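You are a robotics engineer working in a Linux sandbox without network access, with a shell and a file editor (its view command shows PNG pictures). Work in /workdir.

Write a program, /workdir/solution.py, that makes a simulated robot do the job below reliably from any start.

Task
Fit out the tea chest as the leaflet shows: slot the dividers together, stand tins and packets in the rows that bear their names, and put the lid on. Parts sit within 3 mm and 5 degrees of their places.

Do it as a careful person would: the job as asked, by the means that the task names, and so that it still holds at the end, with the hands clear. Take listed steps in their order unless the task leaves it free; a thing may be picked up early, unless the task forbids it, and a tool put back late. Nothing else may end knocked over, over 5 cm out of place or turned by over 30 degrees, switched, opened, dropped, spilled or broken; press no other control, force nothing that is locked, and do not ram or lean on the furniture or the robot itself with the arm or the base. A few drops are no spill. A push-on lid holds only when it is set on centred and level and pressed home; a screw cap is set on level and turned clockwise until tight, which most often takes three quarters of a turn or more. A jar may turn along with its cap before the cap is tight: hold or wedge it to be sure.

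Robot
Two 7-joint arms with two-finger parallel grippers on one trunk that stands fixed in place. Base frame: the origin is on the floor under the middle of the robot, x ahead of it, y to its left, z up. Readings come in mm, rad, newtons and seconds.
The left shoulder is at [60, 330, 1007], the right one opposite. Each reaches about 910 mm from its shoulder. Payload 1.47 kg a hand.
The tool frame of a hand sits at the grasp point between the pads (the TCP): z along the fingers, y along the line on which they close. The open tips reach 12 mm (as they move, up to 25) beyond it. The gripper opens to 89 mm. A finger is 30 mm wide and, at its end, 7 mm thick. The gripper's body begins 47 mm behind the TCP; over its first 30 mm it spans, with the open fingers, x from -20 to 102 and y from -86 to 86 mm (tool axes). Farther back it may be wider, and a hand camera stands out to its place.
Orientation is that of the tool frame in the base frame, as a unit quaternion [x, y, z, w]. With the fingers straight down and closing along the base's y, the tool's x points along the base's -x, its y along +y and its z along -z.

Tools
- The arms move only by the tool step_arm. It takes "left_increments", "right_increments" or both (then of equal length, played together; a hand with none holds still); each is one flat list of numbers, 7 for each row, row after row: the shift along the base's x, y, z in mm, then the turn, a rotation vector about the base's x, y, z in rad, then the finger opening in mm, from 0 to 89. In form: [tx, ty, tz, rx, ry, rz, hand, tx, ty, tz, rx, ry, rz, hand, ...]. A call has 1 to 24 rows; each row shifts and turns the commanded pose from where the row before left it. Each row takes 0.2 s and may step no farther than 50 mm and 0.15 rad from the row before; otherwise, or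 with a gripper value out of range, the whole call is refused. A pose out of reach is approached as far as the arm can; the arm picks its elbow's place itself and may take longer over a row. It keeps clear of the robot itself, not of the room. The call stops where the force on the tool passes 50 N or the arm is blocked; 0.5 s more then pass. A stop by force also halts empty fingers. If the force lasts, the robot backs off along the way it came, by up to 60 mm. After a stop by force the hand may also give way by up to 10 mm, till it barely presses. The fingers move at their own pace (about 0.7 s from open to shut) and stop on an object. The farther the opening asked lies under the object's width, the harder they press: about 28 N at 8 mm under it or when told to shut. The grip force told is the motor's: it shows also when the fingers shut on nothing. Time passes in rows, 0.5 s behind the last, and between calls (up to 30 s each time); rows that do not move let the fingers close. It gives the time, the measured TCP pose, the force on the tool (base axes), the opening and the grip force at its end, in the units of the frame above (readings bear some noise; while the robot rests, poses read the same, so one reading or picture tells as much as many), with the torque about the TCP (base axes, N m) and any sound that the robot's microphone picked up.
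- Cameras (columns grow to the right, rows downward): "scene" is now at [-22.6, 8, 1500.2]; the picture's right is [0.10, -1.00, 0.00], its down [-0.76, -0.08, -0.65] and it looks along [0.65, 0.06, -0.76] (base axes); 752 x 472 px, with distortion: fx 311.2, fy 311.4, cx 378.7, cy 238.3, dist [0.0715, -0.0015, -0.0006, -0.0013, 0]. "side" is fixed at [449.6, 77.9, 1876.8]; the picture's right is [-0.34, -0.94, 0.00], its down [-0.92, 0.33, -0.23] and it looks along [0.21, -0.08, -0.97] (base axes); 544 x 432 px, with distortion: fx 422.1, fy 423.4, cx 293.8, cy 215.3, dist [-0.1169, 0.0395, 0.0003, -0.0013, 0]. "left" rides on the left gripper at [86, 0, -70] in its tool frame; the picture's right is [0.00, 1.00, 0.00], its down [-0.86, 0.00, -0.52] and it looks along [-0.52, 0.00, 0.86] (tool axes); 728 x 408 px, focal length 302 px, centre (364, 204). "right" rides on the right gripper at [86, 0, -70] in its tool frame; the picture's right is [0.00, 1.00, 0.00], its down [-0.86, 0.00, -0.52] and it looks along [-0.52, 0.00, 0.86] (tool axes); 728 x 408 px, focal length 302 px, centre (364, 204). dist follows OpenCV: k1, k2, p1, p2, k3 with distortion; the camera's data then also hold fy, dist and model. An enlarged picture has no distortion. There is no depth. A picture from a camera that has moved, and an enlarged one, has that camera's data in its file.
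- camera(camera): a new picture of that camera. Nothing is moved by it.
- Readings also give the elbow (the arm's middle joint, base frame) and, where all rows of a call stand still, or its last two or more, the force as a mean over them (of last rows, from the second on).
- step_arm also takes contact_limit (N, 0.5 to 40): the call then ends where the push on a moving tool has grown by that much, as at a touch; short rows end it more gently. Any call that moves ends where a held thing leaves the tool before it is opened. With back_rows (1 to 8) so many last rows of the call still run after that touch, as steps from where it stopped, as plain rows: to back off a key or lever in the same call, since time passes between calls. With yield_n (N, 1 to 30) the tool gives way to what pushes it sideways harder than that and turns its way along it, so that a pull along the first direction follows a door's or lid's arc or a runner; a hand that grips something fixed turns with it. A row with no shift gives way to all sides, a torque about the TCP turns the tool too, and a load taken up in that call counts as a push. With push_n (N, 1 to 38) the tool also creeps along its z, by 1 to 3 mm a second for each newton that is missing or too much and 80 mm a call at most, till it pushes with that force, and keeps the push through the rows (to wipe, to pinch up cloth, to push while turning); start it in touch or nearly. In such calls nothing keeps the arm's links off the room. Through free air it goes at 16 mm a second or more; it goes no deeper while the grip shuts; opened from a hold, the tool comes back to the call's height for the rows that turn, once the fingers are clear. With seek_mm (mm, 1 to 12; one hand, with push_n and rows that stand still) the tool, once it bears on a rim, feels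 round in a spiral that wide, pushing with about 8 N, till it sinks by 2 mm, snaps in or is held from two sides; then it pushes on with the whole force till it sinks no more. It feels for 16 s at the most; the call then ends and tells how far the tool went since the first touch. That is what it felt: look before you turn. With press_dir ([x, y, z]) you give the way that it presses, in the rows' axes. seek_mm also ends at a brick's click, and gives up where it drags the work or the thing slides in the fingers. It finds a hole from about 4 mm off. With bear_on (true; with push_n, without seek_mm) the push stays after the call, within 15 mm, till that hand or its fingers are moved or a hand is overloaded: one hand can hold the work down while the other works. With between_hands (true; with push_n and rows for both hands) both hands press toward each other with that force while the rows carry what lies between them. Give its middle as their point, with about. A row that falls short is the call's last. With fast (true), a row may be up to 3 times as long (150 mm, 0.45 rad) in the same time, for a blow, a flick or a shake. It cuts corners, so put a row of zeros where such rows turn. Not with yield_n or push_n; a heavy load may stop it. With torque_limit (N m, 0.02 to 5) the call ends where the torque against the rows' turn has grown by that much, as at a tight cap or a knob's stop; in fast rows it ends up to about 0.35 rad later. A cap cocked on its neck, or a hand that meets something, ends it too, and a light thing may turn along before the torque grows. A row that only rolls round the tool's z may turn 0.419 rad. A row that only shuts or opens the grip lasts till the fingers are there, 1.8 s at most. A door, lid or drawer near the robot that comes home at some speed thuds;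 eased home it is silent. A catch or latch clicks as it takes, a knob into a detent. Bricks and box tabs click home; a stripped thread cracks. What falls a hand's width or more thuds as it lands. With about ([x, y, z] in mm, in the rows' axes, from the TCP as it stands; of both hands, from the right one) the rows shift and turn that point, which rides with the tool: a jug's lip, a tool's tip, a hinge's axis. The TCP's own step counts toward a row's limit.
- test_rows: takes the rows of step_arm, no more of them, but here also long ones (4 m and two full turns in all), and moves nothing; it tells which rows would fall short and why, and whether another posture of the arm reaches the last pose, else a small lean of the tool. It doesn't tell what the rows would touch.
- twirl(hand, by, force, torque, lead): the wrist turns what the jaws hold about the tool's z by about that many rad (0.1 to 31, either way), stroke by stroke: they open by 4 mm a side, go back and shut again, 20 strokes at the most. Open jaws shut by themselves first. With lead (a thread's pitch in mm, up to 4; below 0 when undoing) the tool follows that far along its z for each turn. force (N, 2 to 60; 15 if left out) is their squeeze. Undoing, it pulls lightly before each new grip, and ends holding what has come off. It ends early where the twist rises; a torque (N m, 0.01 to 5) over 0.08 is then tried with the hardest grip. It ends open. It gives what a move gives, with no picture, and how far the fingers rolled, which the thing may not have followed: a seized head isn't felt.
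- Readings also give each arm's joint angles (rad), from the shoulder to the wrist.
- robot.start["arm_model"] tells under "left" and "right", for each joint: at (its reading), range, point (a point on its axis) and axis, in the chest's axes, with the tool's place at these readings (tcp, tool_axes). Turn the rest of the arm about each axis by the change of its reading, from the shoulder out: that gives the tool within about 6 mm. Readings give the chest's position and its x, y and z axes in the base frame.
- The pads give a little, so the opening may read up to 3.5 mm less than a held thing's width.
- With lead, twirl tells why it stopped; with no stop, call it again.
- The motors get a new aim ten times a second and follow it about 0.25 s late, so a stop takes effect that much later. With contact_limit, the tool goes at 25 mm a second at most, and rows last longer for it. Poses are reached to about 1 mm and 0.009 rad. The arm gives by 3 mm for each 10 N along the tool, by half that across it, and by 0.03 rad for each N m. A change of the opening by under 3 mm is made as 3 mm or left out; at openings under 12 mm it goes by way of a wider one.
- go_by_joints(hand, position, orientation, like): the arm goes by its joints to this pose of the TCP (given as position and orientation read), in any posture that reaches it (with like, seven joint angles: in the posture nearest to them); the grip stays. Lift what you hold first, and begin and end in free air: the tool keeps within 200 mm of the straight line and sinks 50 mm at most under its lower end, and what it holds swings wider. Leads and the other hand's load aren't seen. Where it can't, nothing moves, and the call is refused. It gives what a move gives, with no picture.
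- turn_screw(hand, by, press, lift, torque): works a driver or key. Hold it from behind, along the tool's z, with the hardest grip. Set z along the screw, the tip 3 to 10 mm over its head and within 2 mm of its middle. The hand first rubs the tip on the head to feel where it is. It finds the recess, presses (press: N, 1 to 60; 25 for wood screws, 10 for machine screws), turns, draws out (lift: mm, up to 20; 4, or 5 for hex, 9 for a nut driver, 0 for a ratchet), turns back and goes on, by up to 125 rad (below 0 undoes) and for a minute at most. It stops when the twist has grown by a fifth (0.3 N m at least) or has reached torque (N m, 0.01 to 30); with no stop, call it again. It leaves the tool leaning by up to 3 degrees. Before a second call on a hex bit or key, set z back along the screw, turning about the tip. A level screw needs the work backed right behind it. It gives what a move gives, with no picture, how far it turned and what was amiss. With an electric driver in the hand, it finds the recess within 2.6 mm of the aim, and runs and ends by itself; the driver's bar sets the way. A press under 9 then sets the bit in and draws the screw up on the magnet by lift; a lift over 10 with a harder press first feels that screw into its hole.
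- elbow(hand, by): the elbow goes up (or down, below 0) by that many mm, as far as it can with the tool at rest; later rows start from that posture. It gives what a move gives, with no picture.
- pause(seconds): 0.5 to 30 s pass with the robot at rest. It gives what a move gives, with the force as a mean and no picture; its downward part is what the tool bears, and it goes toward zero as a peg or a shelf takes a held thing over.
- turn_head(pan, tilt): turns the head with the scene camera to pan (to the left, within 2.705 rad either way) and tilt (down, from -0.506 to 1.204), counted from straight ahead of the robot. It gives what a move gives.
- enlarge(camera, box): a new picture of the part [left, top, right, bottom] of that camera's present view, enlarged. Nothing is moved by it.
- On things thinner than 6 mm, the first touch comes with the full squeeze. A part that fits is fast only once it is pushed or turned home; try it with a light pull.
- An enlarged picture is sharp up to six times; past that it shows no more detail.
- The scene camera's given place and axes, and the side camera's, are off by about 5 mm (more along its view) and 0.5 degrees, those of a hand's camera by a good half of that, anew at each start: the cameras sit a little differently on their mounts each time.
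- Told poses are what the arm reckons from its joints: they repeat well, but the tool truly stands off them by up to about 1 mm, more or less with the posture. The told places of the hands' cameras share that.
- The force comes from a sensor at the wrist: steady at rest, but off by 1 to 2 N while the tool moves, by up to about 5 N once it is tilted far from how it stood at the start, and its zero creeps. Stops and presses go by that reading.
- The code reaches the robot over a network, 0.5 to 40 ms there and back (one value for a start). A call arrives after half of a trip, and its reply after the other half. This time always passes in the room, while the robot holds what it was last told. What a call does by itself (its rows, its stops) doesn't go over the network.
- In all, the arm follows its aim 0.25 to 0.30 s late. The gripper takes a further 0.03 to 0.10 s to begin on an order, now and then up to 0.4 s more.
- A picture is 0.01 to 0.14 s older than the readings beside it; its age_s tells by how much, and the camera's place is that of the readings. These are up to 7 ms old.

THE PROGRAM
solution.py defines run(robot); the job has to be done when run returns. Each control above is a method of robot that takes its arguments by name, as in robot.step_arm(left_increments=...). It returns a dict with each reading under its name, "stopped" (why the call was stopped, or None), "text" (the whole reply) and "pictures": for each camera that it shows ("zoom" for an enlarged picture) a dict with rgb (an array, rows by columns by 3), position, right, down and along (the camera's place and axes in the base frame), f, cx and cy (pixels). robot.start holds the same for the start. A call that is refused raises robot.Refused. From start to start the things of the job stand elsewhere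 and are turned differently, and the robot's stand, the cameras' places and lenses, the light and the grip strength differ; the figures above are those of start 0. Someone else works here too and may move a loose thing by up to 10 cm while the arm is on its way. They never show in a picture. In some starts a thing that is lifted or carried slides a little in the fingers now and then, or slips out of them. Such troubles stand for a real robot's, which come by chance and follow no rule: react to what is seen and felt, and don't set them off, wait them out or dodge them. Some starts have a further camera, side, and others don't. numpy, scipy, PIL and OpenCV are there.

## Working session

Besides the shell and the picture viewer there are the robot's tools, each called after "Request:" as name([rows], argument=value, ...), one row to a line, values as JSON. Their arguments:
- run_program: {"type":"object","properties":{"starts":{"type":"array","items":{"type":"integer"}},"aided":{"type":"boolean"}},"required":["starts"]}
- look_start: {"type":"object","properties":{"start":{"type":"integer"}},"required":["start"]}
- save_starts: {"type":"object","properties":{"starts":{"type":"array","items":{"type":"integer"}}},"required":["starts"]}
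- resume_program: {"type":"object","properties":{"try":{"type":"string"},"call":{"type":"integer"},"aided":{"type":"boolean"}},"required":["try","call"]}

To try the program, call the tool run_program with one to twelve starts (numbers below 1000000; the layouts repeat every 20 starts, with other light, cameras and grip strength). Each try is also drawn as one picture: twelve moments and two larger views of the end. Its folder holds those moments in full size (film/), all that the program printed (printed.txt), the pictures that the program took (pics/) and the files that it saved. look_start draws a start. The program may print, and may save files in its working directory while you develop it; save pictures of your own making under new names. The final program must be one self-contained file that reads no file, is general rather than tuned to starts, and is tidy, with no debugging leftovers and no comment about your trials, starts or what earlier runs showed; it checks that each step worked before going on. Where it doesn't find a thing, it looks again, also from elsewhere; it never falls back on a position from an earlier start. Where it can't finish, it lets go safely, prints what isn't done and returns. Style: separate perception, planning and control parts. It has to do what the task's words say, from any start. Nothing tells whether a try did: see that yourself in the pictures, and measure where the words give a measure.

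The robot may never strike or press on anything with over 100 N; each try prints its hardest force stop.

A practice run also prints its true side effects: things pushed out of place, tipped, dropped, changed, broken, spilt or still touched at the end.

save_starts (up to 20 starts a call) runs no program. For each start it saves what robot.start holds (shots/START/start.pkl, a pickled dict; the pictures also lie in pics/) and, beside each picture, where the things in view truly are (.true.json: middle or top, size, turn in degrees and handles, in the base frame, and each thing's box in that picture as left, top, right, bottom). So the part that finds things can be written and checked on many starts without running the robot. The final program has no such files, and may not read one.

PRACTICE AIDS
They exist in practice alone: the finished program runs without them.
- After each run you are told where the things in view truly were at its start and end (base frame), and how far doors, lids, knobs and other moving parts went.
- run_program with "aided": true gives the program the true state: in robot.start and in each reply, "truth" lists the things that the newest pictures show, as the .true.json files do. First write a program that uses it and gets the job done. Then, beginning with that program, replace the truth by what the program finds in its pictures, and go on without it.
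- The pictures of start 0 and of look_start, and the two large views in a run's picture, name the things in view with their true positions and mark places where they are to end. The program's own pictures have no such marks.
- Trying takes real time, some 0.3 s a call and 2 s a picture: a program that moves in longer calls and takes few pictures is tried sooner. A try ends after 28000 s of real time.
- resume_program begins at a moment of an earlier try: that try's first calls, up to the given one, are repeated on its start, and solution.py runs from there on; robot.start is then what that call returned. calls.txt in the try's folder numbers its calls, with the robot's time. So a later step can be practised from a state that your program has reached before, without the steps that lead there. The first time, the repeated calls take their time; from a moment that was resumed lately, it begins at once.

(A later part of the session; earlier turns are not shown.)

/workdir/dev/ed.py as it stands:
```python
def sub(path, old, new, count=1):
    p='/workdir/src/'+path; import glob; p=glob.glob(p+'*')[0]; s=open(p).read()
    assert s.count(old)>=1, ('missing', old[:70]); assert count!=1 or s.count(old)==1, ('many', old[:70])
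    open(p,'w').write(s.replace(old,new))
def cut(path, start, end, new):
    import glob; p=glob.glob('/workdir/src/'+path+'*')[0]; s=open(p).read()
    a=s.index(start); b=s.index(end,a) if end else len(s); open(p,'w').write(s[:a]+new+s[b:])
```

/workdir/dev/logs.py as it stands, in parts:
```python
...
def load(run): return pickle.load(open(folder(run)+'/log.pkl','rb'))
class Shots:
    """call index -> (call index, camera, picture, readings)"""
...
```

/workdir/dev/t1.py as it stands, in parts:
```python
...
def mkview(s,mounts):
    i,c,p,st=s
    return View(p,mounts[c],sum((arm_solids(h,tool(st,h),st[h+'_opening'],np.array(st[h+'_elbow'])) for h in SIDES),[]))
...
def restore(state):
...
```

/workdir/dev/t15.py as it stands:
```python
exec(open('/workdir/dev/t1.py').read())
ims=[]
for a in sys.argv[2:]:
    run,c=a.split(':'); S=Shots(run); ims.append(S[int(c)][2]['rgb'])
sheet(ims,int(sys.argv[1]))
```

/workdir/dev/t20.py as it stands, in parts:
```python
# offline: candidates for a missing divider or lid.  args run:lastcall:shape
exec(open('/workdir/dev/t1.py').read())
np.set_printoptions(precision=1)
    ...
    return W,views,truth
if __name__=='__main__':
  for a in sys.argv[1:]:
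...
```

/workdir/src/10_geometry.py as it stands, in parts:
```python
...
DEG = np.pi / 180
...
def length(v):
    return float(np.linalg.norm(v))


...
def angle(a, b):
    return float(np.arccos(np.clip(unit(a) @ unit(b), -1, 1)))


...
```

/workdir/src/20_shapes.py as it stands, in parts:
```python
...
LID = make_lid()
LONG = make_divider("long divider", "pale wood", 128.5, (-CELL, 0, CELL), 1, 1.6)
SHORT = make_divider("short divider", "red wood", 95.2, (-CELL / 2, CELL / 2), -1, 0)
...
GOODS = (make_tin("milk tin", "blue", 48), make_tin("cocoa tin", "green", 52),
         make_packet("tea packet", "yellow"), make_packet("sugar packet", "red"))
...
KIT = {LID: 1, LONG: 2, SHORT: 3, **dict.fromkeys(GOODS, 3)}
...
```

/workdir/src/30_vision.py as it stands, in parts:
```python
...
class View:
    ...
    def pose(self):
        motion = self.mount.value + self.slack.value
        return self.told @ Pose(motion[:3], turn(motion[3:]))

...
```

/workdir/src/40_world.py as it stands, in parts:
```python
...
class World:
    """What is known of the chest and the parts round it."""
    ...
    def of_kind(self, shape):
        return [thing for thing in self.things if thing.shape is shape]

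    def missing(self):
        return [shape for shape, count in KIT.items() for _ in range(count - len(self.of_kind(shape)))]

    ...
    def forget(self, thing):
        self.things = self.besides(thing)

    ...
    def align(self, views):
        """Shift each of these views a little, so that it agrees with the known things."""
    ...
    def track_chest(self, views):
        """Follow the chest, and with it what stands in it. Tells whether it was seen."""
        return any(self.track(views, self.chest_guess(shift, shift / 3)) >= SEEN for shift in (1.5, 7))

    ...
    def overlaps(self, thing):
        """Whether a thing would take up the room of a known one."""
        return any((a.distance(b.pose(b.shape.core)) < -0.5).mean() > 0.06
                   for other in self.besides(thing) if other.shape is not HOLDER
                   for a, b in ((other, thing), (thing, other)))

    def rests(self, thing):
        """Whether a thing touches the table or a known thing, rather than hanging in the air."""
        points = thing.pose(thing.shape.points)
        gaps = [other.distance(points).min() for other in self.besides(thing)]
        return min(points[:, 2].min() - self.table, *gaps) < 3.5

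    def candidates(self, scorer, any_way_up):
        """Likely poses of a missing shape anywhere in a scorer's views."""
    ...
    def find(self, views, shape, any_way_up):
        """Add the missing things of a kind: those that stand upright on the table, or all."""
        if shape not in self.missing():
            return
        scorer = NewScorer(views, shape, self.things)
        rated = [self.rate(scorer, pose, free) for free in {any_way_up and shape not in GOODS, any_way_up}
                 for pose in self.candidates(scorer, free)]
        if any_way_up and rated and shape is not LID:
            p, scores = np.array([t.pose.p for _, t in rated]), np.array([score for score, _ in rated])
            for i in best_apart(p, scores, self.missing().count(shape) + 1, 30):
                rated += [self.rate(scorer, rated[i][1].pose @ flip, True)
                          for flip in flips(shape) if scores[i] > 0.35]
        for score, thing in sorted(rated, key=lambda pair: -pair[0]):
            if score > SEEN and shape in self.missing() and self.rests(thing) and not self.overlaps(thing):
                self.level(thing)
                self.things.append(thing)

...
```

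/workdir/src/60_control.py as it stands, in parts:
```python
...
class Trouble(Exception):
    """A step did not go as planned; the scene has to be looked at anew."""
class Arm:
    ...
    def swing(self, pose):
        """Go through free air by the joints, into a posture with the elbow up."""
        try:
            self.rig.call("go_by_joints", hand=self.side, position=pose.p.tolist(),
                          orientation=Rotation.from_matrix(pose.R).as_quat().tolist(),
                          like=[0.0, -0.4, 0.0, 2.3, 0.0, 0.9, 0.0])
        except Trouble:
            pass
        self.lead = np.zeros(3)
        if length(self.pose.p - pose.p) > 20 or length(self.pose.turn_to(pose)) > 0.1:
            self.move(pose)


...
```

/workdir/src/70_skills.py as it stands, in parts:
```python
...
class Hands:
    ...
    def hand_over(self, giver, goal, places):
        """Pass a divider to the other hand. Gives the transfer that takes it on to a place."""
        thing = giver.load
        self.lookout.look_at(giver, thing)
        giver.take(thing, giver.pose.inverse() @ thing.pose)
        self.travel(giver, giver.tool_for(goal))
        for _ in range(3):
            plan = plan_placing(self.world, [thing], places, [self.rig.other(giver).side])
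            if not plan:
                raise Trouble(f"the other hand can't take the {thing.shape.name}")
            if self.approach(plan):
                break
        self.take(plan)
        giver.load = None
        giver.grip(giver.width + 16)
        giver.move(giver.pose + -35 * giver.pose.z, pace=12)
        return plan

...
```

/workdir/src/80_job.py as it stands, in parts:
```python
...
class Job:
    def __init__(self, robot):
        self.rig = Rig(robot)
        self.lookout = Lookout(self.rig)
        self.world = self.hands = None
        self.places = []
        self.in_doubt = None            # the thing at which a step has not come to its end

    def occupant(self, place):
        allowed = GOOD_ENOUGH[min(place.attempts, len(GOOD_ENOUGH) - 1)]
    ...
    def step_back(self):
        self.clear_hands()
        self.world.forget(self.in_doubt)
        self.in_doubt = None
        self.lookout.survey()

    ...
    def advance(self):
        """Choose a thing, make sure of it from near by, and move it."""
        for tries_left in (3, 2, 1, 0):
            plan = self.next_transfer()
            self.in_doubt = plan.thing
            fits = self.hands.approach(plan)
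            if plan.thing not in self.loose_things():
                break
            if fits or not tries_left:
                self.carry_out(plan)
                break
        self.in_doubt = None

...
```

```bash
cd /workdir; cat > dev/t21.py <<'E'
# offline first surveys: true and false scores
exec(open('/workdir/dev/t1.py').read())
import os
TRUE={LID:[(769,352)],LONG:[(819,40),(859,40)],SHORT:[(558,345),(594,345),(630,345)]}
def one(run):
    S=Shots(run); idx=[i for i in S.at if S.at[i][0]=='scene' and 'state' in S.log[i][2] and len(S.log[i][2]['state']['things'])==1][-3:]
    if len(idx)<3 or idx[2]-idx[0]!=2: return
    W,m=restore(S.log[idx[-1]][2]['state']); views=[mkview(S[i],m) for i in idx]; W.track_chest(views)
    rate=World.rate; seen=[]
    def r(w,*a): o=rate(w,*a); seen.append(o); return o
    World.rate=r; out=run+' '
    for shape in KIT:
        seen.clear(); W.find(views,shape,False)
        spots=TRUE.get(shape) or [t['centre'][:2] for t in S.log[0][2]['truth'] if t['name']==shape.name] if S.log[0][2].get('truth') or shape in TRUE else None
        if spots is None: continue
        good=[max([s for s,t in seen if length(t.pose.p[:2]-p)<5],default=0) for p in spots]
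        bad=max([s for s,t in seen if all(length(t.pose.p[:2]-p)>5 for p in spots) and not any(length(t.pose.p[:2]-p)<45 and abs(t.pose.p[0]-p[0])<4 for p in spots)],default=0)
        ok=all(any(length(t.pose.p[:2]-p)<5 for t in W.of_kind(shape)) for p in spots)
        out+=f' {shape.name[:5]} {min(good):.2f}/{bad:.2f}'+'!!!'*(not ok)
    World.rate=rate; print(out,flush=True)
if __name__=='__main__':
    import multiprocessing as mp
    cv2.setNumThreads(1)
    runs={}
    for f in sorted(glob.glob('/workdir/runs/*/log.pkl')):
        r=f.split('/')[-2]
        if r[:3]>=(sys.argv[1] if len(sys.argv)>1 else '011'): runs.setdefault(r.split('_')[1],r)
    mp.Pool(2).map(one,runs.values(),1)
E
OMP_NUM_THREADS=1 OPENBLAS_NUM_THREADS=1 timeout 570 python3 dev/t21.py 012 2>&1 | tail -40
```

```text
012_start102  lid 0.80/0.00 long  0.66/0.48 short 0.61/0.39 milk  0.72/0.16 cocoa 0.71/0.15 tea p 0.73/0.00 sugar 0.74/0.00
012_start1  lid 0.81/0.54 long  0.69/0.46 short 0.65/0.45 milk  0.73/0.15 cocoa 0.71/0.15 tea p 0.78/0.00 sugar 0.76/0.37
012_start103  lid 0.81/0.52 long  0.71/0.54 short 0.59/0.38 milk  0.72/0.00 cocoa 0.71/0.20 tea p 0.77/0.31 sugar 0.74/0.37
012_start104  lid 0.84/0.00 long  0.65/0.50 short 0.60/0.37 milk  0.74/0.24 cocoa 0.74/0.12 tea p 0.80/0.00 sugar 0.76/0.36
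012_start105  lid 0.82/0.55 long  0.70/0.48 short 0.61/0.35 milk  0.72/0.00 cocoa 0.71/0.20 tea p 0.72/0.31 sugar 0.77/0.00
012_start106  lid 0.78/0.49 long  0.66/0.42 short 0.59/0.38 milk  0.68/0.00 cocoa 0.70/0.19 tea p 0.71/0.00 sugar 0.74/0.36
012_start107  lid 0.82/0.00 long  0.67/0.48 short 0.61/0.32 milk  0.73/0.00 cocoa 0.73/0.12 tea p 0.76/0.00 sugar 0.78/0.36
012_start2  lid 0.83/0.55 long  0.72/0.47 short 0.62/0.36 milk  0.72/0.00 cocoa 0.70/0.12 tea p 0.72/0.30 sugar 0.75/0.36
012_start3  lid 0.81/0.53 long  0.73/0.57 short 0.61/0.43 milk  0.72/0.15 cocoa 0.71/0.19 tea p 0.72/0.00 sugar 0.73/0.00
012_start4  lid 0.79/0.00 long  0.69/0.46 short 0.62/0.39 milk  0.73/0.16 cocoa 0.72/0.23 tea p 0.74/0.00 sugar 0.76/0.00
013_start108  lid 0.78/0.00 long  0.69/0.43 short 0.61/0.45 milk  0.71/0.00 cocoa 0.70/0.19 tea p 0.76/0.00 sugar 0.75/0.37
013_start109  lid 0.57/0.46 long  0.65/0.51 short 0.00/0.21!!! milk  0.68/0.00 cocoa 0.63/0.20 tea p 0.72/0.00 sugar 0.67/0.36
013_start110  lid 0.77/0.00 long  0.68/0.49 short 0.59/0.49 milk  0.71/0.21 cocoa 0.69/0.14 tea p 0.71/0.00 sugar 0.72/0.37
014_start111  lid 0.81/0.54 long  0.70/0.52 short 0.61/0.45 milk  0.74/0.00 cocoa 0.73/0.14 tea p 0.75/0.00 sugar 0.75/0.37
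014_start112  lid 0.81/0.00 long  0.72/0.48 short 0.58/0.36 milk  0.71/0.21 cocoa 0.70/0.15 tea p 0.75/0.00 sugar 0.76/0.00
014_start113  lid 0.79/0.00 long  0.66/0.44 short 0.59/0.37 milk  0.70/0.00 cocoa 0.71/0.19 tea p 0.75/0.00 sugar 0.74/0.00
015_start114  lid 0.81/0.55 long  0.66/0.45 short 0.61/0.41 milk  0.71/0.16 cocoa 0.70/0.18 tea p 0.77/0.00 sugar 0.74/0.00
015_start115  lid 0.82/0.00 long  0.65/0.46 short 0.62/0.36 milk  0.74/0.16 cocoa 0.72/0.12 tea p 0.76/0.24 sugar 0.74/0.37
015_start116  lid 0.81/0.52 long  0.70/0.47 short 0.62/0.45 milk  0.69/0.00 cocoa 0.71/0.13 tea p 0.77/0.00 sugar 0.76/0.00
016_start117  lid 0.82/0.53 long  0.73/0.47 short 0.65/0.46 milk  0.71/0.15 cocoa 0.70/0.20 tea p 0.71/0.26 sugar 0.75/0.17
016_start118  lid 0.81/0.00 long  0.68/0.52 short 0.58/0.43 milk  0.73/0.00 cocoa 0.70/0.21 tea p 0.71/0.30 sugar 0.76/0.36
016_start119  lid 0.82/0.59 long  0.70/0.51 short 0.58/0.51 milk  0.71/0.16 cocoa 0.70/0.21 tea p 0.71/0.00 sugar 0.76/0.00
016_start120  lid 0.82/0.00 long  0.72/0.50 short 0.62/0.49 milk  0.72/0.23 cocoa 0.71/0.19 tea p 0.78/0.00 sugar 0.75/0.37
025_start121  lid 0.81/0.53 long  0.67/0.47 short 0.61/0.35 milk  0.72/0.00 cocoa 0.71/0.19 tea p 0.73/0.00 sugar 0.74/0.00
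025_start122  lid 0.84/0.57 long  0.73/0.50 short 0.65/0.31 milk  0.75/0.22 cocoa 0.72/0.12 tea p 0.78/0.31 sugar 0.79/0.36
025_start123  lid 0.83/0.52 long  0.70/0.55 short 0.61/0.48 milk  0.70/0.00 cocoa 0.71/0.21 tea p 0.77/0.00 sugar 0.75/0.00
025_start124  lid 0.83/0.57 long  0.70/0.47 short 0.64/0.26 milk  0.73/0.00 cocoa 0.73/0.15 tea p 0.77/0.31 sugar 0.77/0.00
025_start125  lid 0.84/0.00 long  0.71/0.46 short 0.60/0.34 milk  0.74/0.21 cocoa 0.72/0.14 tea p 0.79/0.31 sugar 0.00/0.37!!!
```

```bash
cd /workdir; ./nt 013_start109 20 26 | grep -vE "track (milk|cocoa|tea|sugar)" | cut -c1-150 | head -30; ./sm 013_start109 | head -8;  ./nt 025_start125 25 25 | grep -E "sugar|SURV"; ./sm 025_start125 | head -3; python3 dev/t15.py 2 013_start109:23 013_start109:24 025_start125:24 025_start125:25
```

```text
[20] r t38 n12 [-193. -392.9 114.4] -> [429.3 -420. 999.9] F [0.1 0.3 -0.1] op 88.8 
[20] calibrate 5 [669.1 40.1 727.8] yaw 0.1 up [0. 0.] [(array([0.5, 7.6, 16.6]), array([0.9, 8.7, -0.7])), (array([-2.1, -1.8, -1. ]), array([-4.2, -
[20] SURVEY
[23] track chest n3 0.62 [669.3 40.1 727.7] yaw 0.1 up [0. -0.] d [0.2 -0. -0. ] [0. 0. 0.] 
[23] track lid n3 0.58 [768.1 348.4 727.8] yaw -179.7 up [-0. -0.] d [0.2 0.5 0. ] [0. -0. 0.2] 
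[23] track lid n3 0.63 [985.5 347.8 727.8] yaw 180.0 up [-0. -0.] d [0.7 -3.3 -0. ] [0. -0. -0.5] 
[23] track lid n3 0.61 [1018.4 315.1 727.8] yaw -89.9 up [-0. -0.] d [0.3 -3.4 -0. ] [0. -0. -0.4] 
[23] track lid n3 0.47 [800.9 315.2 727.8] yaw -89.9 up [0. 0.] d [0. 0. 0.] [0. 0. 0.] 
[23] track lid n3 0.33 [469.2 275.3 727.8] yaw 89.2 up [0. 0.] d [0. 0. 0.] [0. 0. 0.] 
[23] track long d n3 0.72 [819.5 39.7 741.8] yaw 90.1 up [-0. -0.] d [-0.4 -0.3 -0. ] [0. -0. 0.2] | [-0.5 0.3 0.2] yaw -90.0 tilt 0
[23] track long d n3 0.67 [859.5 39.6 741.8] yaw -89.9 up [0. -0.] d [-0.1 0.3 -0. ] [0. 0. 0.1] | [-0.5 0.4 0.2] yaw -90.0 tilt 0
[23] track long d n3 0.35 [783.5 31.7 741.8] yaw 89.3 up [0. 0.] d [0. 0. 0.] [0. 0. 0.] | [35.5 8.3 0.2] yaw -90.0 tilt 0
[23] track long d n3 0.47 [819.7 -25.5 741.8] yaw 89.9 up [0. 0.] d [0. 0. 0.] [0. 0. 0.] | no truth near
[23] track long d n3 0.72 [819.5 39.8 741.8] yaw -89.9 up [-0. -0.] d [0.4 -15.1 -0. ] [0. -0. 0.1] | [-0.5 0.2 0.2] yaw -90.0 tilt 0
[23] track long d n3 0.52 [859.6 -27. 741.8] yaw -89.9 up [0. 0.] d [-0. -0.2 -0. ] [-0. 0. 0.1] | no truth near
[23] track long d n3 0.72 [819.5 39.6 741.8] yaw 90.1 up [-0. -0.] d [-0.4 17.4 -0. ] [0. -0. 0.2] | [-0.5 0.4 0.2] yaw -90.0 tilt 0
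[23] track short n3 0.59 [557.6 339.7 741.8] yaw -89.8 up [0. 0.] d [0. -0.2 -0. ] [-0. 0. 0.] | [0.4 5.3 0.2] yaw -90.0 tilt 0
[23] track short n3 0.81 [674.7 169.3 741.8] yaw 0.2 up [-0.4 2.2] d [0.1 -0.9 0. ] [-2.2 -0.4 0.1] | no truth near
[23] track short n3 0.50 [629.5 340.4 741.8] yaw -89.8 up [0. 0.] d [0. 0. 0.] [0. 0. 0.] | [-35.5 4.6 0.2] yaw -90.0 tilt 0
[23] track short n3 0.69 [676.8 -100.1 741.8] yaw -179.9 up [-0.3 0.2] d [0. 0.1 -0. ] [0.2 0.3 0.1] | no truth near
[23] track short n3 0.51 [593.5 340. 741.8] yaw -89.8 up [0. 0.] d [-0.1 0.1 -0. ] [-0. 0. 0.2] | [0.5 5. 0.2] yaw -90.0 tilt 0
[23] track short n3 0.65 [659.8 -99.8 741.8] yaw 0.1 up [-0.2 -0.9] d [0. -0.2 0. ] [0.9 -0.2 -0.4] | no truth near
[23] track short n3 0.63 [691.8 -100.1 741.8] yaw -179.9 up [-0.5 0.2] d [-0. 0.1 0. ] [0.2 0.5 0.1] | no truth near
[23] track short n3 0.50 [692.4 169.8 741.8] yaw 0.2 up [-0.4 0.3] d [-0. -0.4 -0. ] [-0.3 -0.4 0.1] | no truth near
[23] track short n3 0.56 [659. 169.6 741.8] yaw -179.7 up [0. 0.6] d [-0.1 0.5 0. ] [0.6 -0.1 -0.2] | no truth near
[23] SURVEYED missing ['short divider'] cpu 23
[23] FILL long divider [-33. 0. 22.] cpu 23
[24] l t64 n17 [371.6 -367.7 -204.7] -> [802.4 51.1 796. ] F [-1.2 0.2 1.4] op 18.0 
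[25] track long d n1 0.72 [819.1 39.4 741.8] yaw 90.1 up [-0. 0.] d [-0.4 -0.2 0. ] [-0. -0. 0.] | [-0.1 0.6 0.2] yaw -90.0 tilt 0
[25] approach True
[23] SURVEYED missing ['short']
[72] FILLED misfit [0.0, 74.47]
[119] FILLED misfit [22.0, 0]
[131] TROUBLE the short slipped out of the fingers
[181] FILLED misfit [106.69, 100.99, 0]
[224] FILLED misfit [86.34, 0.0, 22]
[233] TROUBLE the cocoa tin is not where it was
[263] SURVEYED missing ['cocoa tin']
[25] track sugar n3 0.85 [598.4 -389. 752.9] yaw 0.3 up [-0. 0.] d [0.1 -1.6 -0. ] [-0. -0. 0.3] | [0.6 1. 0.1] yaw -90.0 tilt 0
[25] track sugar n3 0.83 [768.7 -388.7 752.8] yaw -0.2 up [-0. -0.] d [-8.3 4.7 -0.1] [0. -0. -0.2] | [0.3 0.7 0.2] yaw -90.0 tilt 0
[25] track sugar n3 0.19 [667. -237.4 752.9] yaw 69.2 up [0. 0.] d [-0. -0.4 0. ] [-0. 0. -2.8] | [17. 1.4 0.1] yaw -90.0 tilt 0
[25] track sugar n3 0.83 [768.6 -388.7 752.9] yaw -0.2 up [-0. -0.] d [-0.6 2.8 -0. ] [0. -0. -0.2] | [0.4 0.7 0.1] yaw -90.0 tilt 0
[25] track sugar n3 0.39 [608.9 -395.3 752.9] yaw 0.7 up [0. 0.] d [-1.8 5.1 0. ] [-0. 0. 0.7] | [-9.9 7.3 0.1] yaw -90.0 tilt 0
[25] track sugar n3 0.24 [699.4 -247.5 752.9] yaw 74.8 up [0. -0.] d [-2.1 0. -0. ] [0. 0. 2.8] | [-15.4 11.5 0.1] yaw -90.0 tilt 0
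[25] track sugar n3 0.85 [598.4 -388.9 752.9] yaw 0.3 up [-0. 0.] d [12.1 -0.1 0. ] [-0. -0. 0.3] | [0.6 0.9 0.1] yaw -90.0 tilt 0
[37] FOUND sugar packet [683 -237 752] yaw 0 | [0 1 0] yaw -90 tilt 0
[37] PLAN long [818 39 741] yaw -89 left cost 21 w 6 op 22 toolz [29 -25 -91] -> place [635 39 749] yaw -89
[48] DROPPED long row 5 of 10 [709 46 820]Traceback (most recent call last):
  File "/workdir/dev/t15.py", line 4, in <module>
    run,c=a.split(':'); S=Shots(run); ims.append(S[int(c)][2]['rgb'])
                                                 ~^^^^^^^^
  File "/workdir/dev/logs.py", line 16, in __getitem__
    c,p,st,f=s.at[i]; return i,c,dict(p,rgb=cv2.imread(f)[:,:,::-1].copy()),st
             ~~~~^^^
KeyError: 24
```

View /workdir/v/a.png

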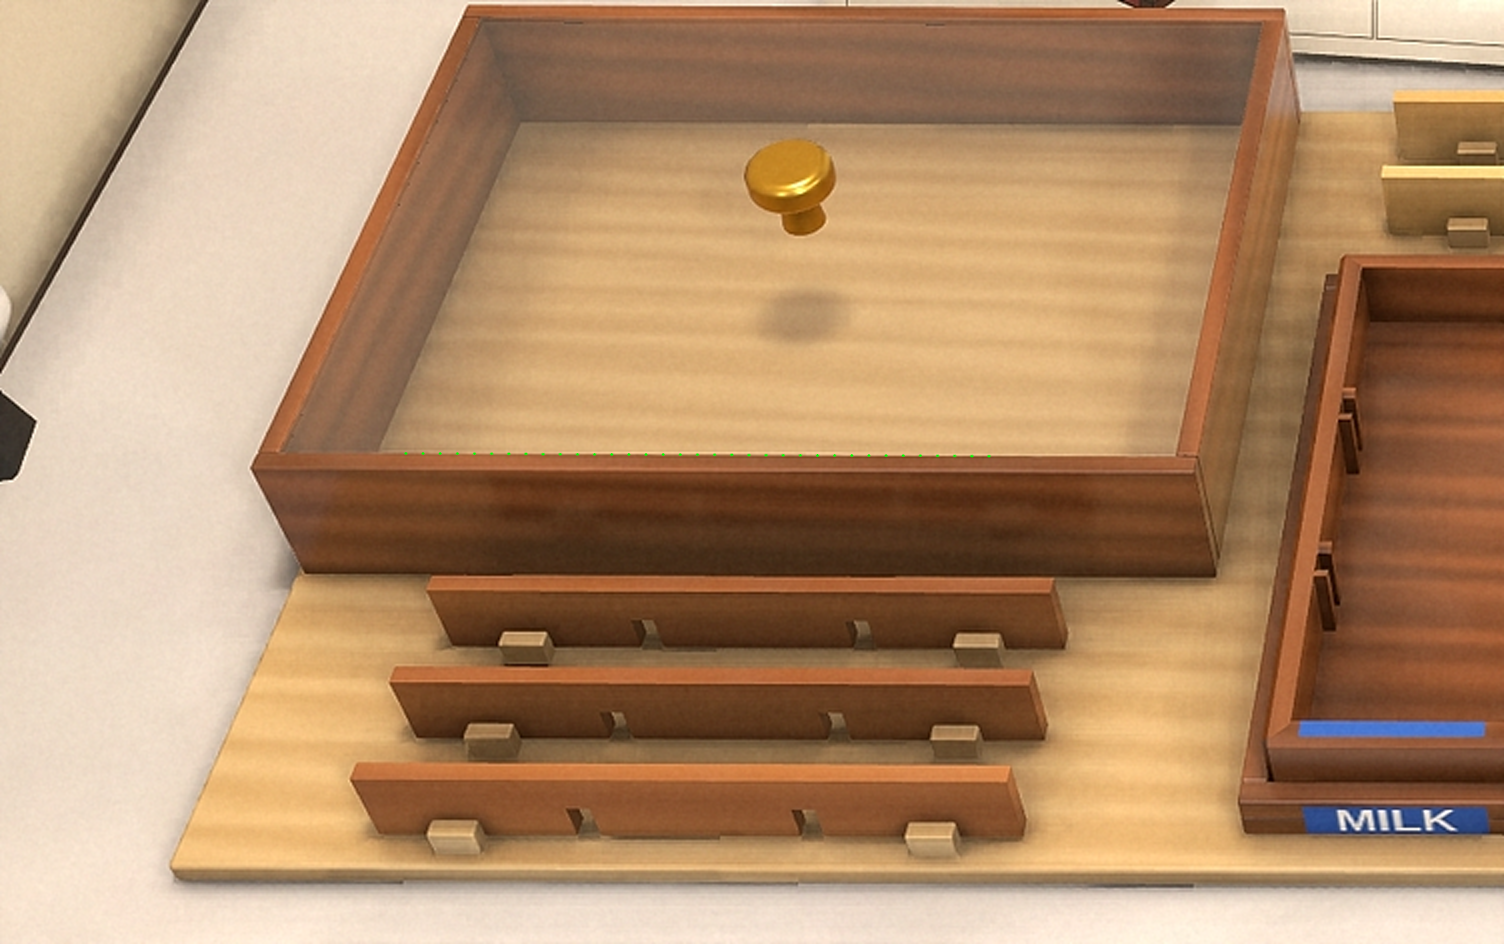

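```bash
cd /workdir; cat > dev/t22.py <<'E'
# offline thorough surveys: true and false scores
exec(open('/workdir/dev/t1.py').read())
np.set_printoptions(precision=0)
def one(a):
    run,last=a
    S=Shots(run); idx=[i for i in S.at if i<=last][-9:]
    if [S.at[i][0] for i in idx]!=['scene']*3+['left']*2+['right']*2+['scene']*2: return
    W,m=restore(S.log[idx[-1]][2]['state']); views=[mkview(S[i],m) for i in idx]
    W.align([v for v,i in zip(views,idx) if S.at[i][0]!='scene'])
    truth={(t['name'],tuple(t['centre']),t['tilt']) for i in idx for t in S.log[i][2].get('truth',[])}
    rate=World.rate; seen=[]
    def r(w,*a): o=rate(w,*a); seen.append(o); return o
    World.rate=r; out=f'{run}:{last}'
    for shape in KIT:
        if shape not in W.missing(): continue
        seen.clear(); n=len(W.things); W.find(views,shape,True); new=W.things[n:]
        for t in new:
            s=next(s for s,u in seen if u is t); d=min([(length(t.pose.p-c),tilt) for nm,c,tilt in truth if nm==shape.name],default=(99,0))
            out+=f' | {shape.name[:5]} {s:.2f} {t.pose.p} tilt {angle(t.pose.z,Z)/DEG:.0f}/{d[1]} err {d[0]:.0f}'
        bad=max([s for s,t in seen if all(length(t.pose.p-u.pose.p)>45 for u in new) and W.rests(t) and not W.overlaps(t)],default=0)
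        out+=f' false {bad:.2f}'+f' MISSING {shape.name}'*(shape in W.missing())
    World.rate=rate; print(out,flush=True)
if __name__=='__main__':
    import multiprocessing as mp
    cv2.setNumThreads(1); cases=[]
    for f in sorted(glob.glob('/workdir/runs/*/log.pkl')):
        r=f.split('/')[-2]
        if sys.argv[1]<=r[:3]<=sys.argv[2]:
            log=load(r); prev=None
            for i in range(1,len(log)-1):
                if [l[0] for l in log[i-2:i+1]]==['go_by_joints','enlarge','enlarge'] and i>14 and 'state' in log[i][2]:
                    names=sorted(t[0] for t in log[i][2]['state']['things'])
                    if names!=prev or i-pi>16: cases.append((r,i))
                    prev,pi=names,i
    print(len(cases),flush=True)
    mp.Pool(2).map(one,cases,1)
E
OMP_NUM_THREADS=1 OPENBLAS_NUM_THREADS=1 python3 dev/t22.py 015 025 > /tmp/t22.txt 2>&1; cat /tmp/t22.txt
```

```text
Still running in the background as job /tmp/bash_jobs.1000/0c03ab886666 (pid 8500).
```

```bash
cat /tmp/t22.txt | sed 's/\. */ /g; s/0 \([0-9][0-9]\) /.\1 /g; s/ false 0 / f./g' | cut -c1-200
```

```text
106
016_start117:24 | lid .75 [769 352 728 ] tilt 0/0 err 99 false .44 | long  .71 [82.40 742 ] tilt 2/0 err 1 | long  .61 [856 40 739 ] tilt 79/0 err 4 false .00 | short .67 [594 345 742 ] tilt 0/0 err 0
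016_start118:24 | lid .71 [770 351 728 ] tilt 0/0 err 99 false .32 | long  .72 [819 39 742 ] tilt 1/0 err 1 | long  .56 [83.39 746 ] tilt 46/0 err 11 false .00 | short .63 [558 345 741 ] tilt 2/0 err 
016_start119:24 | lid .74 [770 351 728 ] tilt 0/0 err 99 false .45 | long  .76 [819 39 742 ] tilt 1/0 err 1 | long  .55 [834 17 739 ] tilt 141/0 err 28 false .00 | short .62 [559 345 742 ] tilt 179/0 
016_start120:24 | lid .75 [769 352 728 ] tilt 0/0 err 99 false .49 | long  .74 [819 40 742 ] tilt 2/0 err 0 | long  .60 [832 41 745 ] tilt 51/0 err 14 false .00 | short .67 [629 345 742 ] tilt 1/0 err
019_start120:21 | long  .81 [842 40 737 ] tilt 58/60 err 1 f.00
020_start120:589 | lid .73 [768 371 728 ] tilt 0/0 err 99 false .00 | long  .70 [658 159 765 ] tilt 91/91 err 1 false .00 | short .69 [630 368 742 ] tilt 2/0 err 42 f.00
020_start120:568 false .00 MISSING lid | long  .74 [658 159 765 ] tilt 90/91 err 0 | long  .55 [702 40 750 ] tilt 2/0 err 1 false .00 | short .75 [630 368 742 ] tilt 1/0 err 42 f.00
022_start119:17 | lid .72 [748 288 748 ] tilt 7/0 err 99 f.00
023_start118:17 | short .78 [589 229 752 ] tilt 85/86 err 1 f.00
024_start117:17 | long  .73 [713 40 763 ] tilt 37/38 err 0 f.00
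025_start115:716 | milk  .77 [735 133 759 ] tilt 0/0 err 1 f.00
025_start115:24 | lid .72 [768 353 727 ] tilt 0/0 err 99 false .46 | long  .62 [858 41 736 ] tilt 78/0 err 6 | long  .55 [835 14 738 ] tilt 138/0 err 31 false .00 | short .68 [593 345 741 ] tilt 0/0 e
025_start121:24 | lid .75 [769 352 728 ] tilt 0/0 err 99 false .47 | long  .74 [819 40 742 ] tilt 1/0 err 0 false .00 MISSING long divider | short .61 [557 345 742 ] tilt 0/0 err 1 | short .60 [629 34
```

```bash
cd /workdir; kill -- -$(cat /tmp/bash_jobs.1000/0c03ab886666/pid); python3 - <<'E'
import sys; sys.path.insert(0,'dev')
from ed import *
sub('40','''        rated = [self.rate(scorer, pose, free) for free in {any_way_up and shape not in GOODS, any_way_up}
                 for pose in self.candidates(scorer, free)]''','''        rated = [self.rate(scorer, pose, free) for free in {False, any_way_up} for pose in self.candidates(scorer, free)]''')
s=open('dev/t22.py').read().replace("and 'state' in log[i][2]:","and 'state' in log[i][2] and len(log[i][2]['state']['things'])>15 and log[i+1][0]!='zzz' and log[i-3][0]=='camera':")
open('dev/t22.py','w').write(s)
E
OMP_NUM_THREADS=1 OPENBLAS_NUM_THREADS=1 python3 dev/t22.py 015 025 > /tmp/t22.txt 2>&1 &
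sleep 560; cat /tmp/t22.txt | sed 's/\. / /g; s/\.\]/]/g;s/  */ /g' | cut -c1-170
```

```text
64
016_start117:125 | long 0.79 [711 40 765] tilt 74/75 err 0 false 0.16
016_start117:60 | long 0.73 [713 40 763] tilt 37/38 err 0 false 0.21
016_start117:146 | long 0.66 [711 40 764] tilt 73/74 err 1 false 0.27
016_start117:167 | long 0.69 [711 40 764] tilt 72/73 err 1 false 0.22
016_start118:156 | short 0.68 [590 282 740] tilt 89/90 err 1 false 0.30
016_start117:195 | long 0.78 [705 26 753] tilt 87/88 err 1 false 0.19
016_start118:186 | short 0.69 [564 317 747] tilt 4/4 err 1 false 0.00
016_start118:261 | short 0.79 [589 229 752] tilt 85/86 err 1 false 0.28
016_start118:328 | short 0.77 [589 229 752] tilt 85/86 err 1 false 0.02
016_start119:336 | lid 0.71 [748 288 748] tilt 6/0 err 99 false 0.00
016_start119:107 | long 0.77 [740 35 755] tilt 103/104 err 1 false 0.27
016_start120:92 | long 0.75 [842 40 737] tilt 59/60 err 1 false 0.46
016_start120:60 | long 0.66 [794 45 734] tilt 74/77 err 1 false 0.45
019_start120:40 | long 0.77 [842 40 737] tilt 58/60 err 1 false 0.00
019_start120:21 | long 0.81 [842 40 737] tilt 58/60 err 1 false 0.00
019_start120:59 | long 0.85 [842 40 737] tilt 57/60 err 1 false 0.27
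019_start120:78 | long 0.82 [842 40 737] tilt 58/60 err 1 false 0.20
```

```bash
cd /workdir; python3 - <<'E'
import sys; sys.path.insert(0,'dev')
from ed import *
sub('80','''        if not plan:
            raise Trouble(f"no {places[0].shape.name} is at hand")
''','''        if not plan:
            self.in_doubt = loose
            raise Trouble(f"no {places[0].shape.name} is at hand")
''')
sub('80','''        self.in_doubt = None            # the thing at which a step has not come to its end
''','''        self.in_doubt = []              # the things at which a step has not come to its end
''')
sub('80','''        self.world.forget(self.in_doubt)
        self.in_doubt = None
''','''        while self.in_doubt:
            self.world.forget(self.in_doubt.pop())
''')
sub('80','self.in_doubt = plan.thing','self.in_doubt = [plan.thing]')
sub('80','''                break
        self.in_doubt = None
''','''                break
        self.in_doubt = []
''')
E
sleep 570; tail -n +19 /tmp/t22.txt | sed 's/\. / /g; s/\.\]/]/g;s/  */ /g' | cut -c1-170
```

```text
020_start120:77 | long 0.74 [599 29 760] tilt 90/91 err 1 false 0.26
020_start120:298 | long 0.70 [638 41 771] tilt 9/10 err 1 | long 0.67 [599 28 760] tilt 89/91 err 1 false 0.30
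020_start120:495 | long 0.72 [638 40 771] tilt 8/10 err 1 | long 0.68 [598 29 760] tilt 89/91 err 1 false 0.29
020_start120:568 | lid 0.75 [767 371 728] tilt 0/0 err 99 false 0.00 | long 0.74 [658 159 765] tilt 90/91 err 0 | long 0.55 [702 40 750] tilt 2/0 err 1 false 0.26 | short
020_start120:589 | lid 0.73 [768 371 728] tilt 0/0 err 99 false 0.00 | long 0.70 [658 159 765] tilt 91/91 err 1 false 0.29 | short 0.69 [630 368 742] tilt 2/0 err 42 fals
021_start120:52 | long 0.73 [685 243 781] tilt 92/90 err 1 false 0.26
021_start120:93 | long 0.74 [598 38 761] tilt 89/90 err 1 false 0.24
021_start120:201 | long 0.79 [687 243 781] tilt 88/90 err 1 false 0.30
022_start119:17 | lid 0.72 [748 288 748] tilt 7/0 err 99 false 0.00
023_start118:17 | short 0.78 [589 229 752] tilt 85/86 err 1 false 0.00
025_start115:149 | short 0.70 [630 239 762] tilt 84/86 err 1 false 0.00
024_start117:17 | long 0.73 [713 40 763] tilt 37/38 err 0 false 0.28
025_start115:390 | milk 0.71 [ 577 -129 751] tilt 90/90 err 1 false 0.49
025_start115:457 | tea p 0.85 [ 695 -129 752] tilt 0/0 err 2 false 0.00
025_start115:246 | short 0.71 [578 274 741] tilt 0/0 err 2 false 0.00
025_start115:496 | tea p 0.85 [ 609 -267 752] tilt 0/0 err 2 false 0.00
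025_start115:571 | sugar 0.78 [ 635 -143 752] tilt 0/0 err 2 false 0.00
025_start115:625 | milk 0.64 [ 630 -261 749] tilt 94/90 err 4 false 0.00
025_start115:716 | milk 0.77 [735 133 759] tilt 0/0 err 1 false 0.00
025_start115:687 | lid 0.76 [748 286 757] tilt 11/0 err 99 false 0.00
025_start115:762 | lid 0.81 [752 307 744] tilt 7/0 err 99 false 0.00
025_start121:358 | cocoa 0.81 [ 761 -156 754] tilt 0/0 err 0 false 0.19
025_start121:395 | cocoa 0.79 [ 622 -134 754] tilt 0/0 err 1 false 0.00
025_start121:414 | cocoa 0.80 [ 658 -310 754] tilt 0/0 err 0 false 0.00
```

```bash
cd /workdir; for s in 115 125; do echo == $s; ./sm 025_start$s | grep -vE "FILLED .* 0\.[0-5]|-> place" | cut -c1-125; done; cat dev/margins.py | head -30
```

```text
== 115
[130] DROPPED short row 8 of 21 [621 193 833]
[149] FOUND short [629 239 761] yaw 82 Z 0.11 | [0 -0 1] yaw -98 tilt 86
[149] PLAN short [629 239 761] yaw 82 Z 0.11 left cost 24 w 28 op 38 toolz [14 35 -92] -> rescue [599 40 861] yaw 0
[227] DROPPED short row 7 of 22 [590 225 832]
[246] FOUND short [577 273 740] yaw 74 | [1 -0 1] yaw -106 tilt 0
[373] DROPPED milk tin row 9 of 25 [654 -146 841]
[390] FOUND milk tin [576 -129 751] yaw -85 Z 0.01 | [0 0 0] yaw -86 tilt 90
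[440] DROPPED tea packet row 4 of 12 [705 -87 831]
[457] FOUND tea packet [694 -129 751] yaw -0 | [-0 -0 1] yaw -91 tilt 0
[472] approach False
[479] DROPPED tea packet row 6 of 20 [619 -222 842]
[496] FOUND tea packet [608 -266 751] yaw 0 | [-1 -0 1] yaw -90 tilt 0
[548] approach False
[554] DROPPED sugar packet row 8 of 14 [622 -104 850]
[571] FOUND sugar packet [635 -142 751] yaw 0 | [-1 -0 1] yaw -90 tilt 0
[584] PLAN milk tin [576 -129 751] yaw -85 Z 0.01 right cost 42 w 47 op 64 toolz [79 16 -58] -> rescue [600 -312 750] yaw -11
[595] put_down None
[598] FILLED milk tin misfit 150.15
[600] approach False
[608] DROPPED milk tin row 8 of 26 [601 -171 852]
[625] FOUND milk tin [629 -260 749] yaw 27 Z -0.06 | [-2 0 2] yaw 27 tilt 90
[625] PLAN milk tin [629 -260 749] yaw 27 Z -0.06 right cost 25 w 47 op 64 toolz [-41 50 -76 ] -> rescue [600 -312 750] yaw 1
[627] approach False
[627] PLAN milk tin [628 -259 751] yaw 27 Z -0.01 right cost 19 w 47 op 64 toolz [-21 56 -80 ] -> rescue [600 -312 750] yaw 1
[638] put_down None
[641] FILLED milk tin misfit 149.63
[668] DROPPED lid row 7 of 20 [728 243 880]
[687] FOUND lid [747 286 757] yaw -179 
[687] PLAN lid [747 286 757] yaw -179 left cost 4 w 27 op 54 toolz [13 -18 -97] -> rescue [768 352 726] yaw -179
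[698] put_down None
[701] FILLED lid misfit 109.31
[716] FOUND milk tin [735 133 758] yaw 0 | [-0 -0 1] yaw -84 tilt 0
[743] DROPPED lid row 6 of 20 [736 263 881]
[762] FOUND lid [752 307 744] yaw -179 
[762] PLAN lid [752 307 744] yaw -179 left cost 3 w 27 op 54 toolz [17 -12 -97] -> rescue [768 352 726] yaw -179
[773] put_down None
[776] FILLED lid misfit 109.6
== 125
[37] FOUND sugar packet [683 -237 752] yaw 0 | [0 1 0] yaw -90 tilt 0
[48] DROPPED long row 5 of 10 [709 46 820]
[67] FOUND long [754 38 758] yaw 96 Z -0.54 | [0 0 0] yaw -83 tilt 124
[67] PLAN long [754 38 758] yaw 96 Z -0.54 left cost -28 w 28 op 44 toolz [55 -2 -83] -> rescue [598 39 862] yaw 180
[371] DROPPED cocoa tin row 4 of 16 [756 -165 830]
[388] FOUND cocoa tin [766 -210 753] yaw -154 | [0 0 0] yaw -90 tilt 0
[395] DROPPED cocoa tin row 5 of 20 [624 -172 845 ]
[412] FOUND cocoa tin [637 -260 750] yaw 8 Z -0.05 | [0 2 0] yaw -173 tilt 90
[414] TROUBLE the cocoa tin is not where it was
[431] FOUND cocoa tin [697 -328 753] yaw 0 | [0 1 0] yaw -93 tilt 0
[447] approach False
[466] DROPPED tea packet row 7 of 13 [721 -35 834 ]
[483] FOUND tea packet [733 -54 777] yaw -98 Z 0.56 | [1 0 -0] yaw -99 tilt 56
[483] PLAN tea packet [733 -54 777] yaw -98 Z 0.56 left cost 87 w 44 op 55 toolz [2 -56 -82] -> rescue [598 -161 752] yaw -90
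[485] approach False
[485] PLAN tea packet [733 -55 778] yaw -40 Z 0.55 left cost 89 w 44 op 55 toolz [2 -57 -81] -> rescue [598 -161 752] yaw 0
[492] DROPPED tea packet row 8 of 16 [607 -133 841]
[509] FOUND tea packet [653 -138 752] yaw 74 | [0 0 0] yaw -106 tilt 0
[511] approach False
[517] DROPPED tea packet row 7 of 12 [722 -14 833]
[534] FOUND tea packet [714 -20 788] yaw 0 | [1 0 0] yaw -90 tilt 0
[617] PLAN cocoa tin [637 -260 750] yaw 8 Z -0.05 right cost 26 w 47 op 64 toolz [-22 59 -76] -> rescue [598 -312 753] yaw 10
[619] approach False
[619] PLAN cocoa tin [638 -259 752] yaw 8 Z -0.01 right cost 21 w 47 op 64 toolz [-18 79 -57] -> rescue [598 -312 753] yaw -1
[631] put_down None
[634] FILLED cocoa tin misfit 128.74
[663] DROPPED lid row 8 of 20 [721 217 882]
[682] FOUND lid [739 251 756] yaw 1 
[682] PLAN lid [739 251 756] yaw 1 left cost 4 w 27 op 54 toolz [17 -19 -96] -> rescue [767 351 727] yaw 0
[693] put_down None
[696] FILLED lid misfit 109.37
import sys,glob,re,numpy as np
res={}
for f in sorted(glob.glob('/workdir/runs/'+sys.argv[1]+'*')):
    sv=False
    for l in open(f+'/notes.txt'):
        if 'SURVEYED' in l: sv=False
        elif 'SURVEY' in l: sv=True
        m=re.match(r'\[(\d+)\]\s+track (.{3,6}?) +n(\d) ([\d.]+)',l)
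        if m and not sv: res.setdefault((m[2],m[3]),[]).append((float(m[4]),f.split('start')[-1]+':'+m[1]))
for k,x in sorted(res.items()): print(k,len(x),'med',np.median([a for a,b in x]),sorted(x)[:7])
```

```bash
cd /workdir; pkill -f t22.py; tail -n +43 /tmp/t22.txt | sed 's/\. / /g; s/\.\]/]/g;s/  */ /g' | cut -c1-140; ./mk
```

```text
025_start121:441 | cocoa 0.70 [674 6 760] tilt 91/90 err 1 false 0.00
2360 solution.py
```

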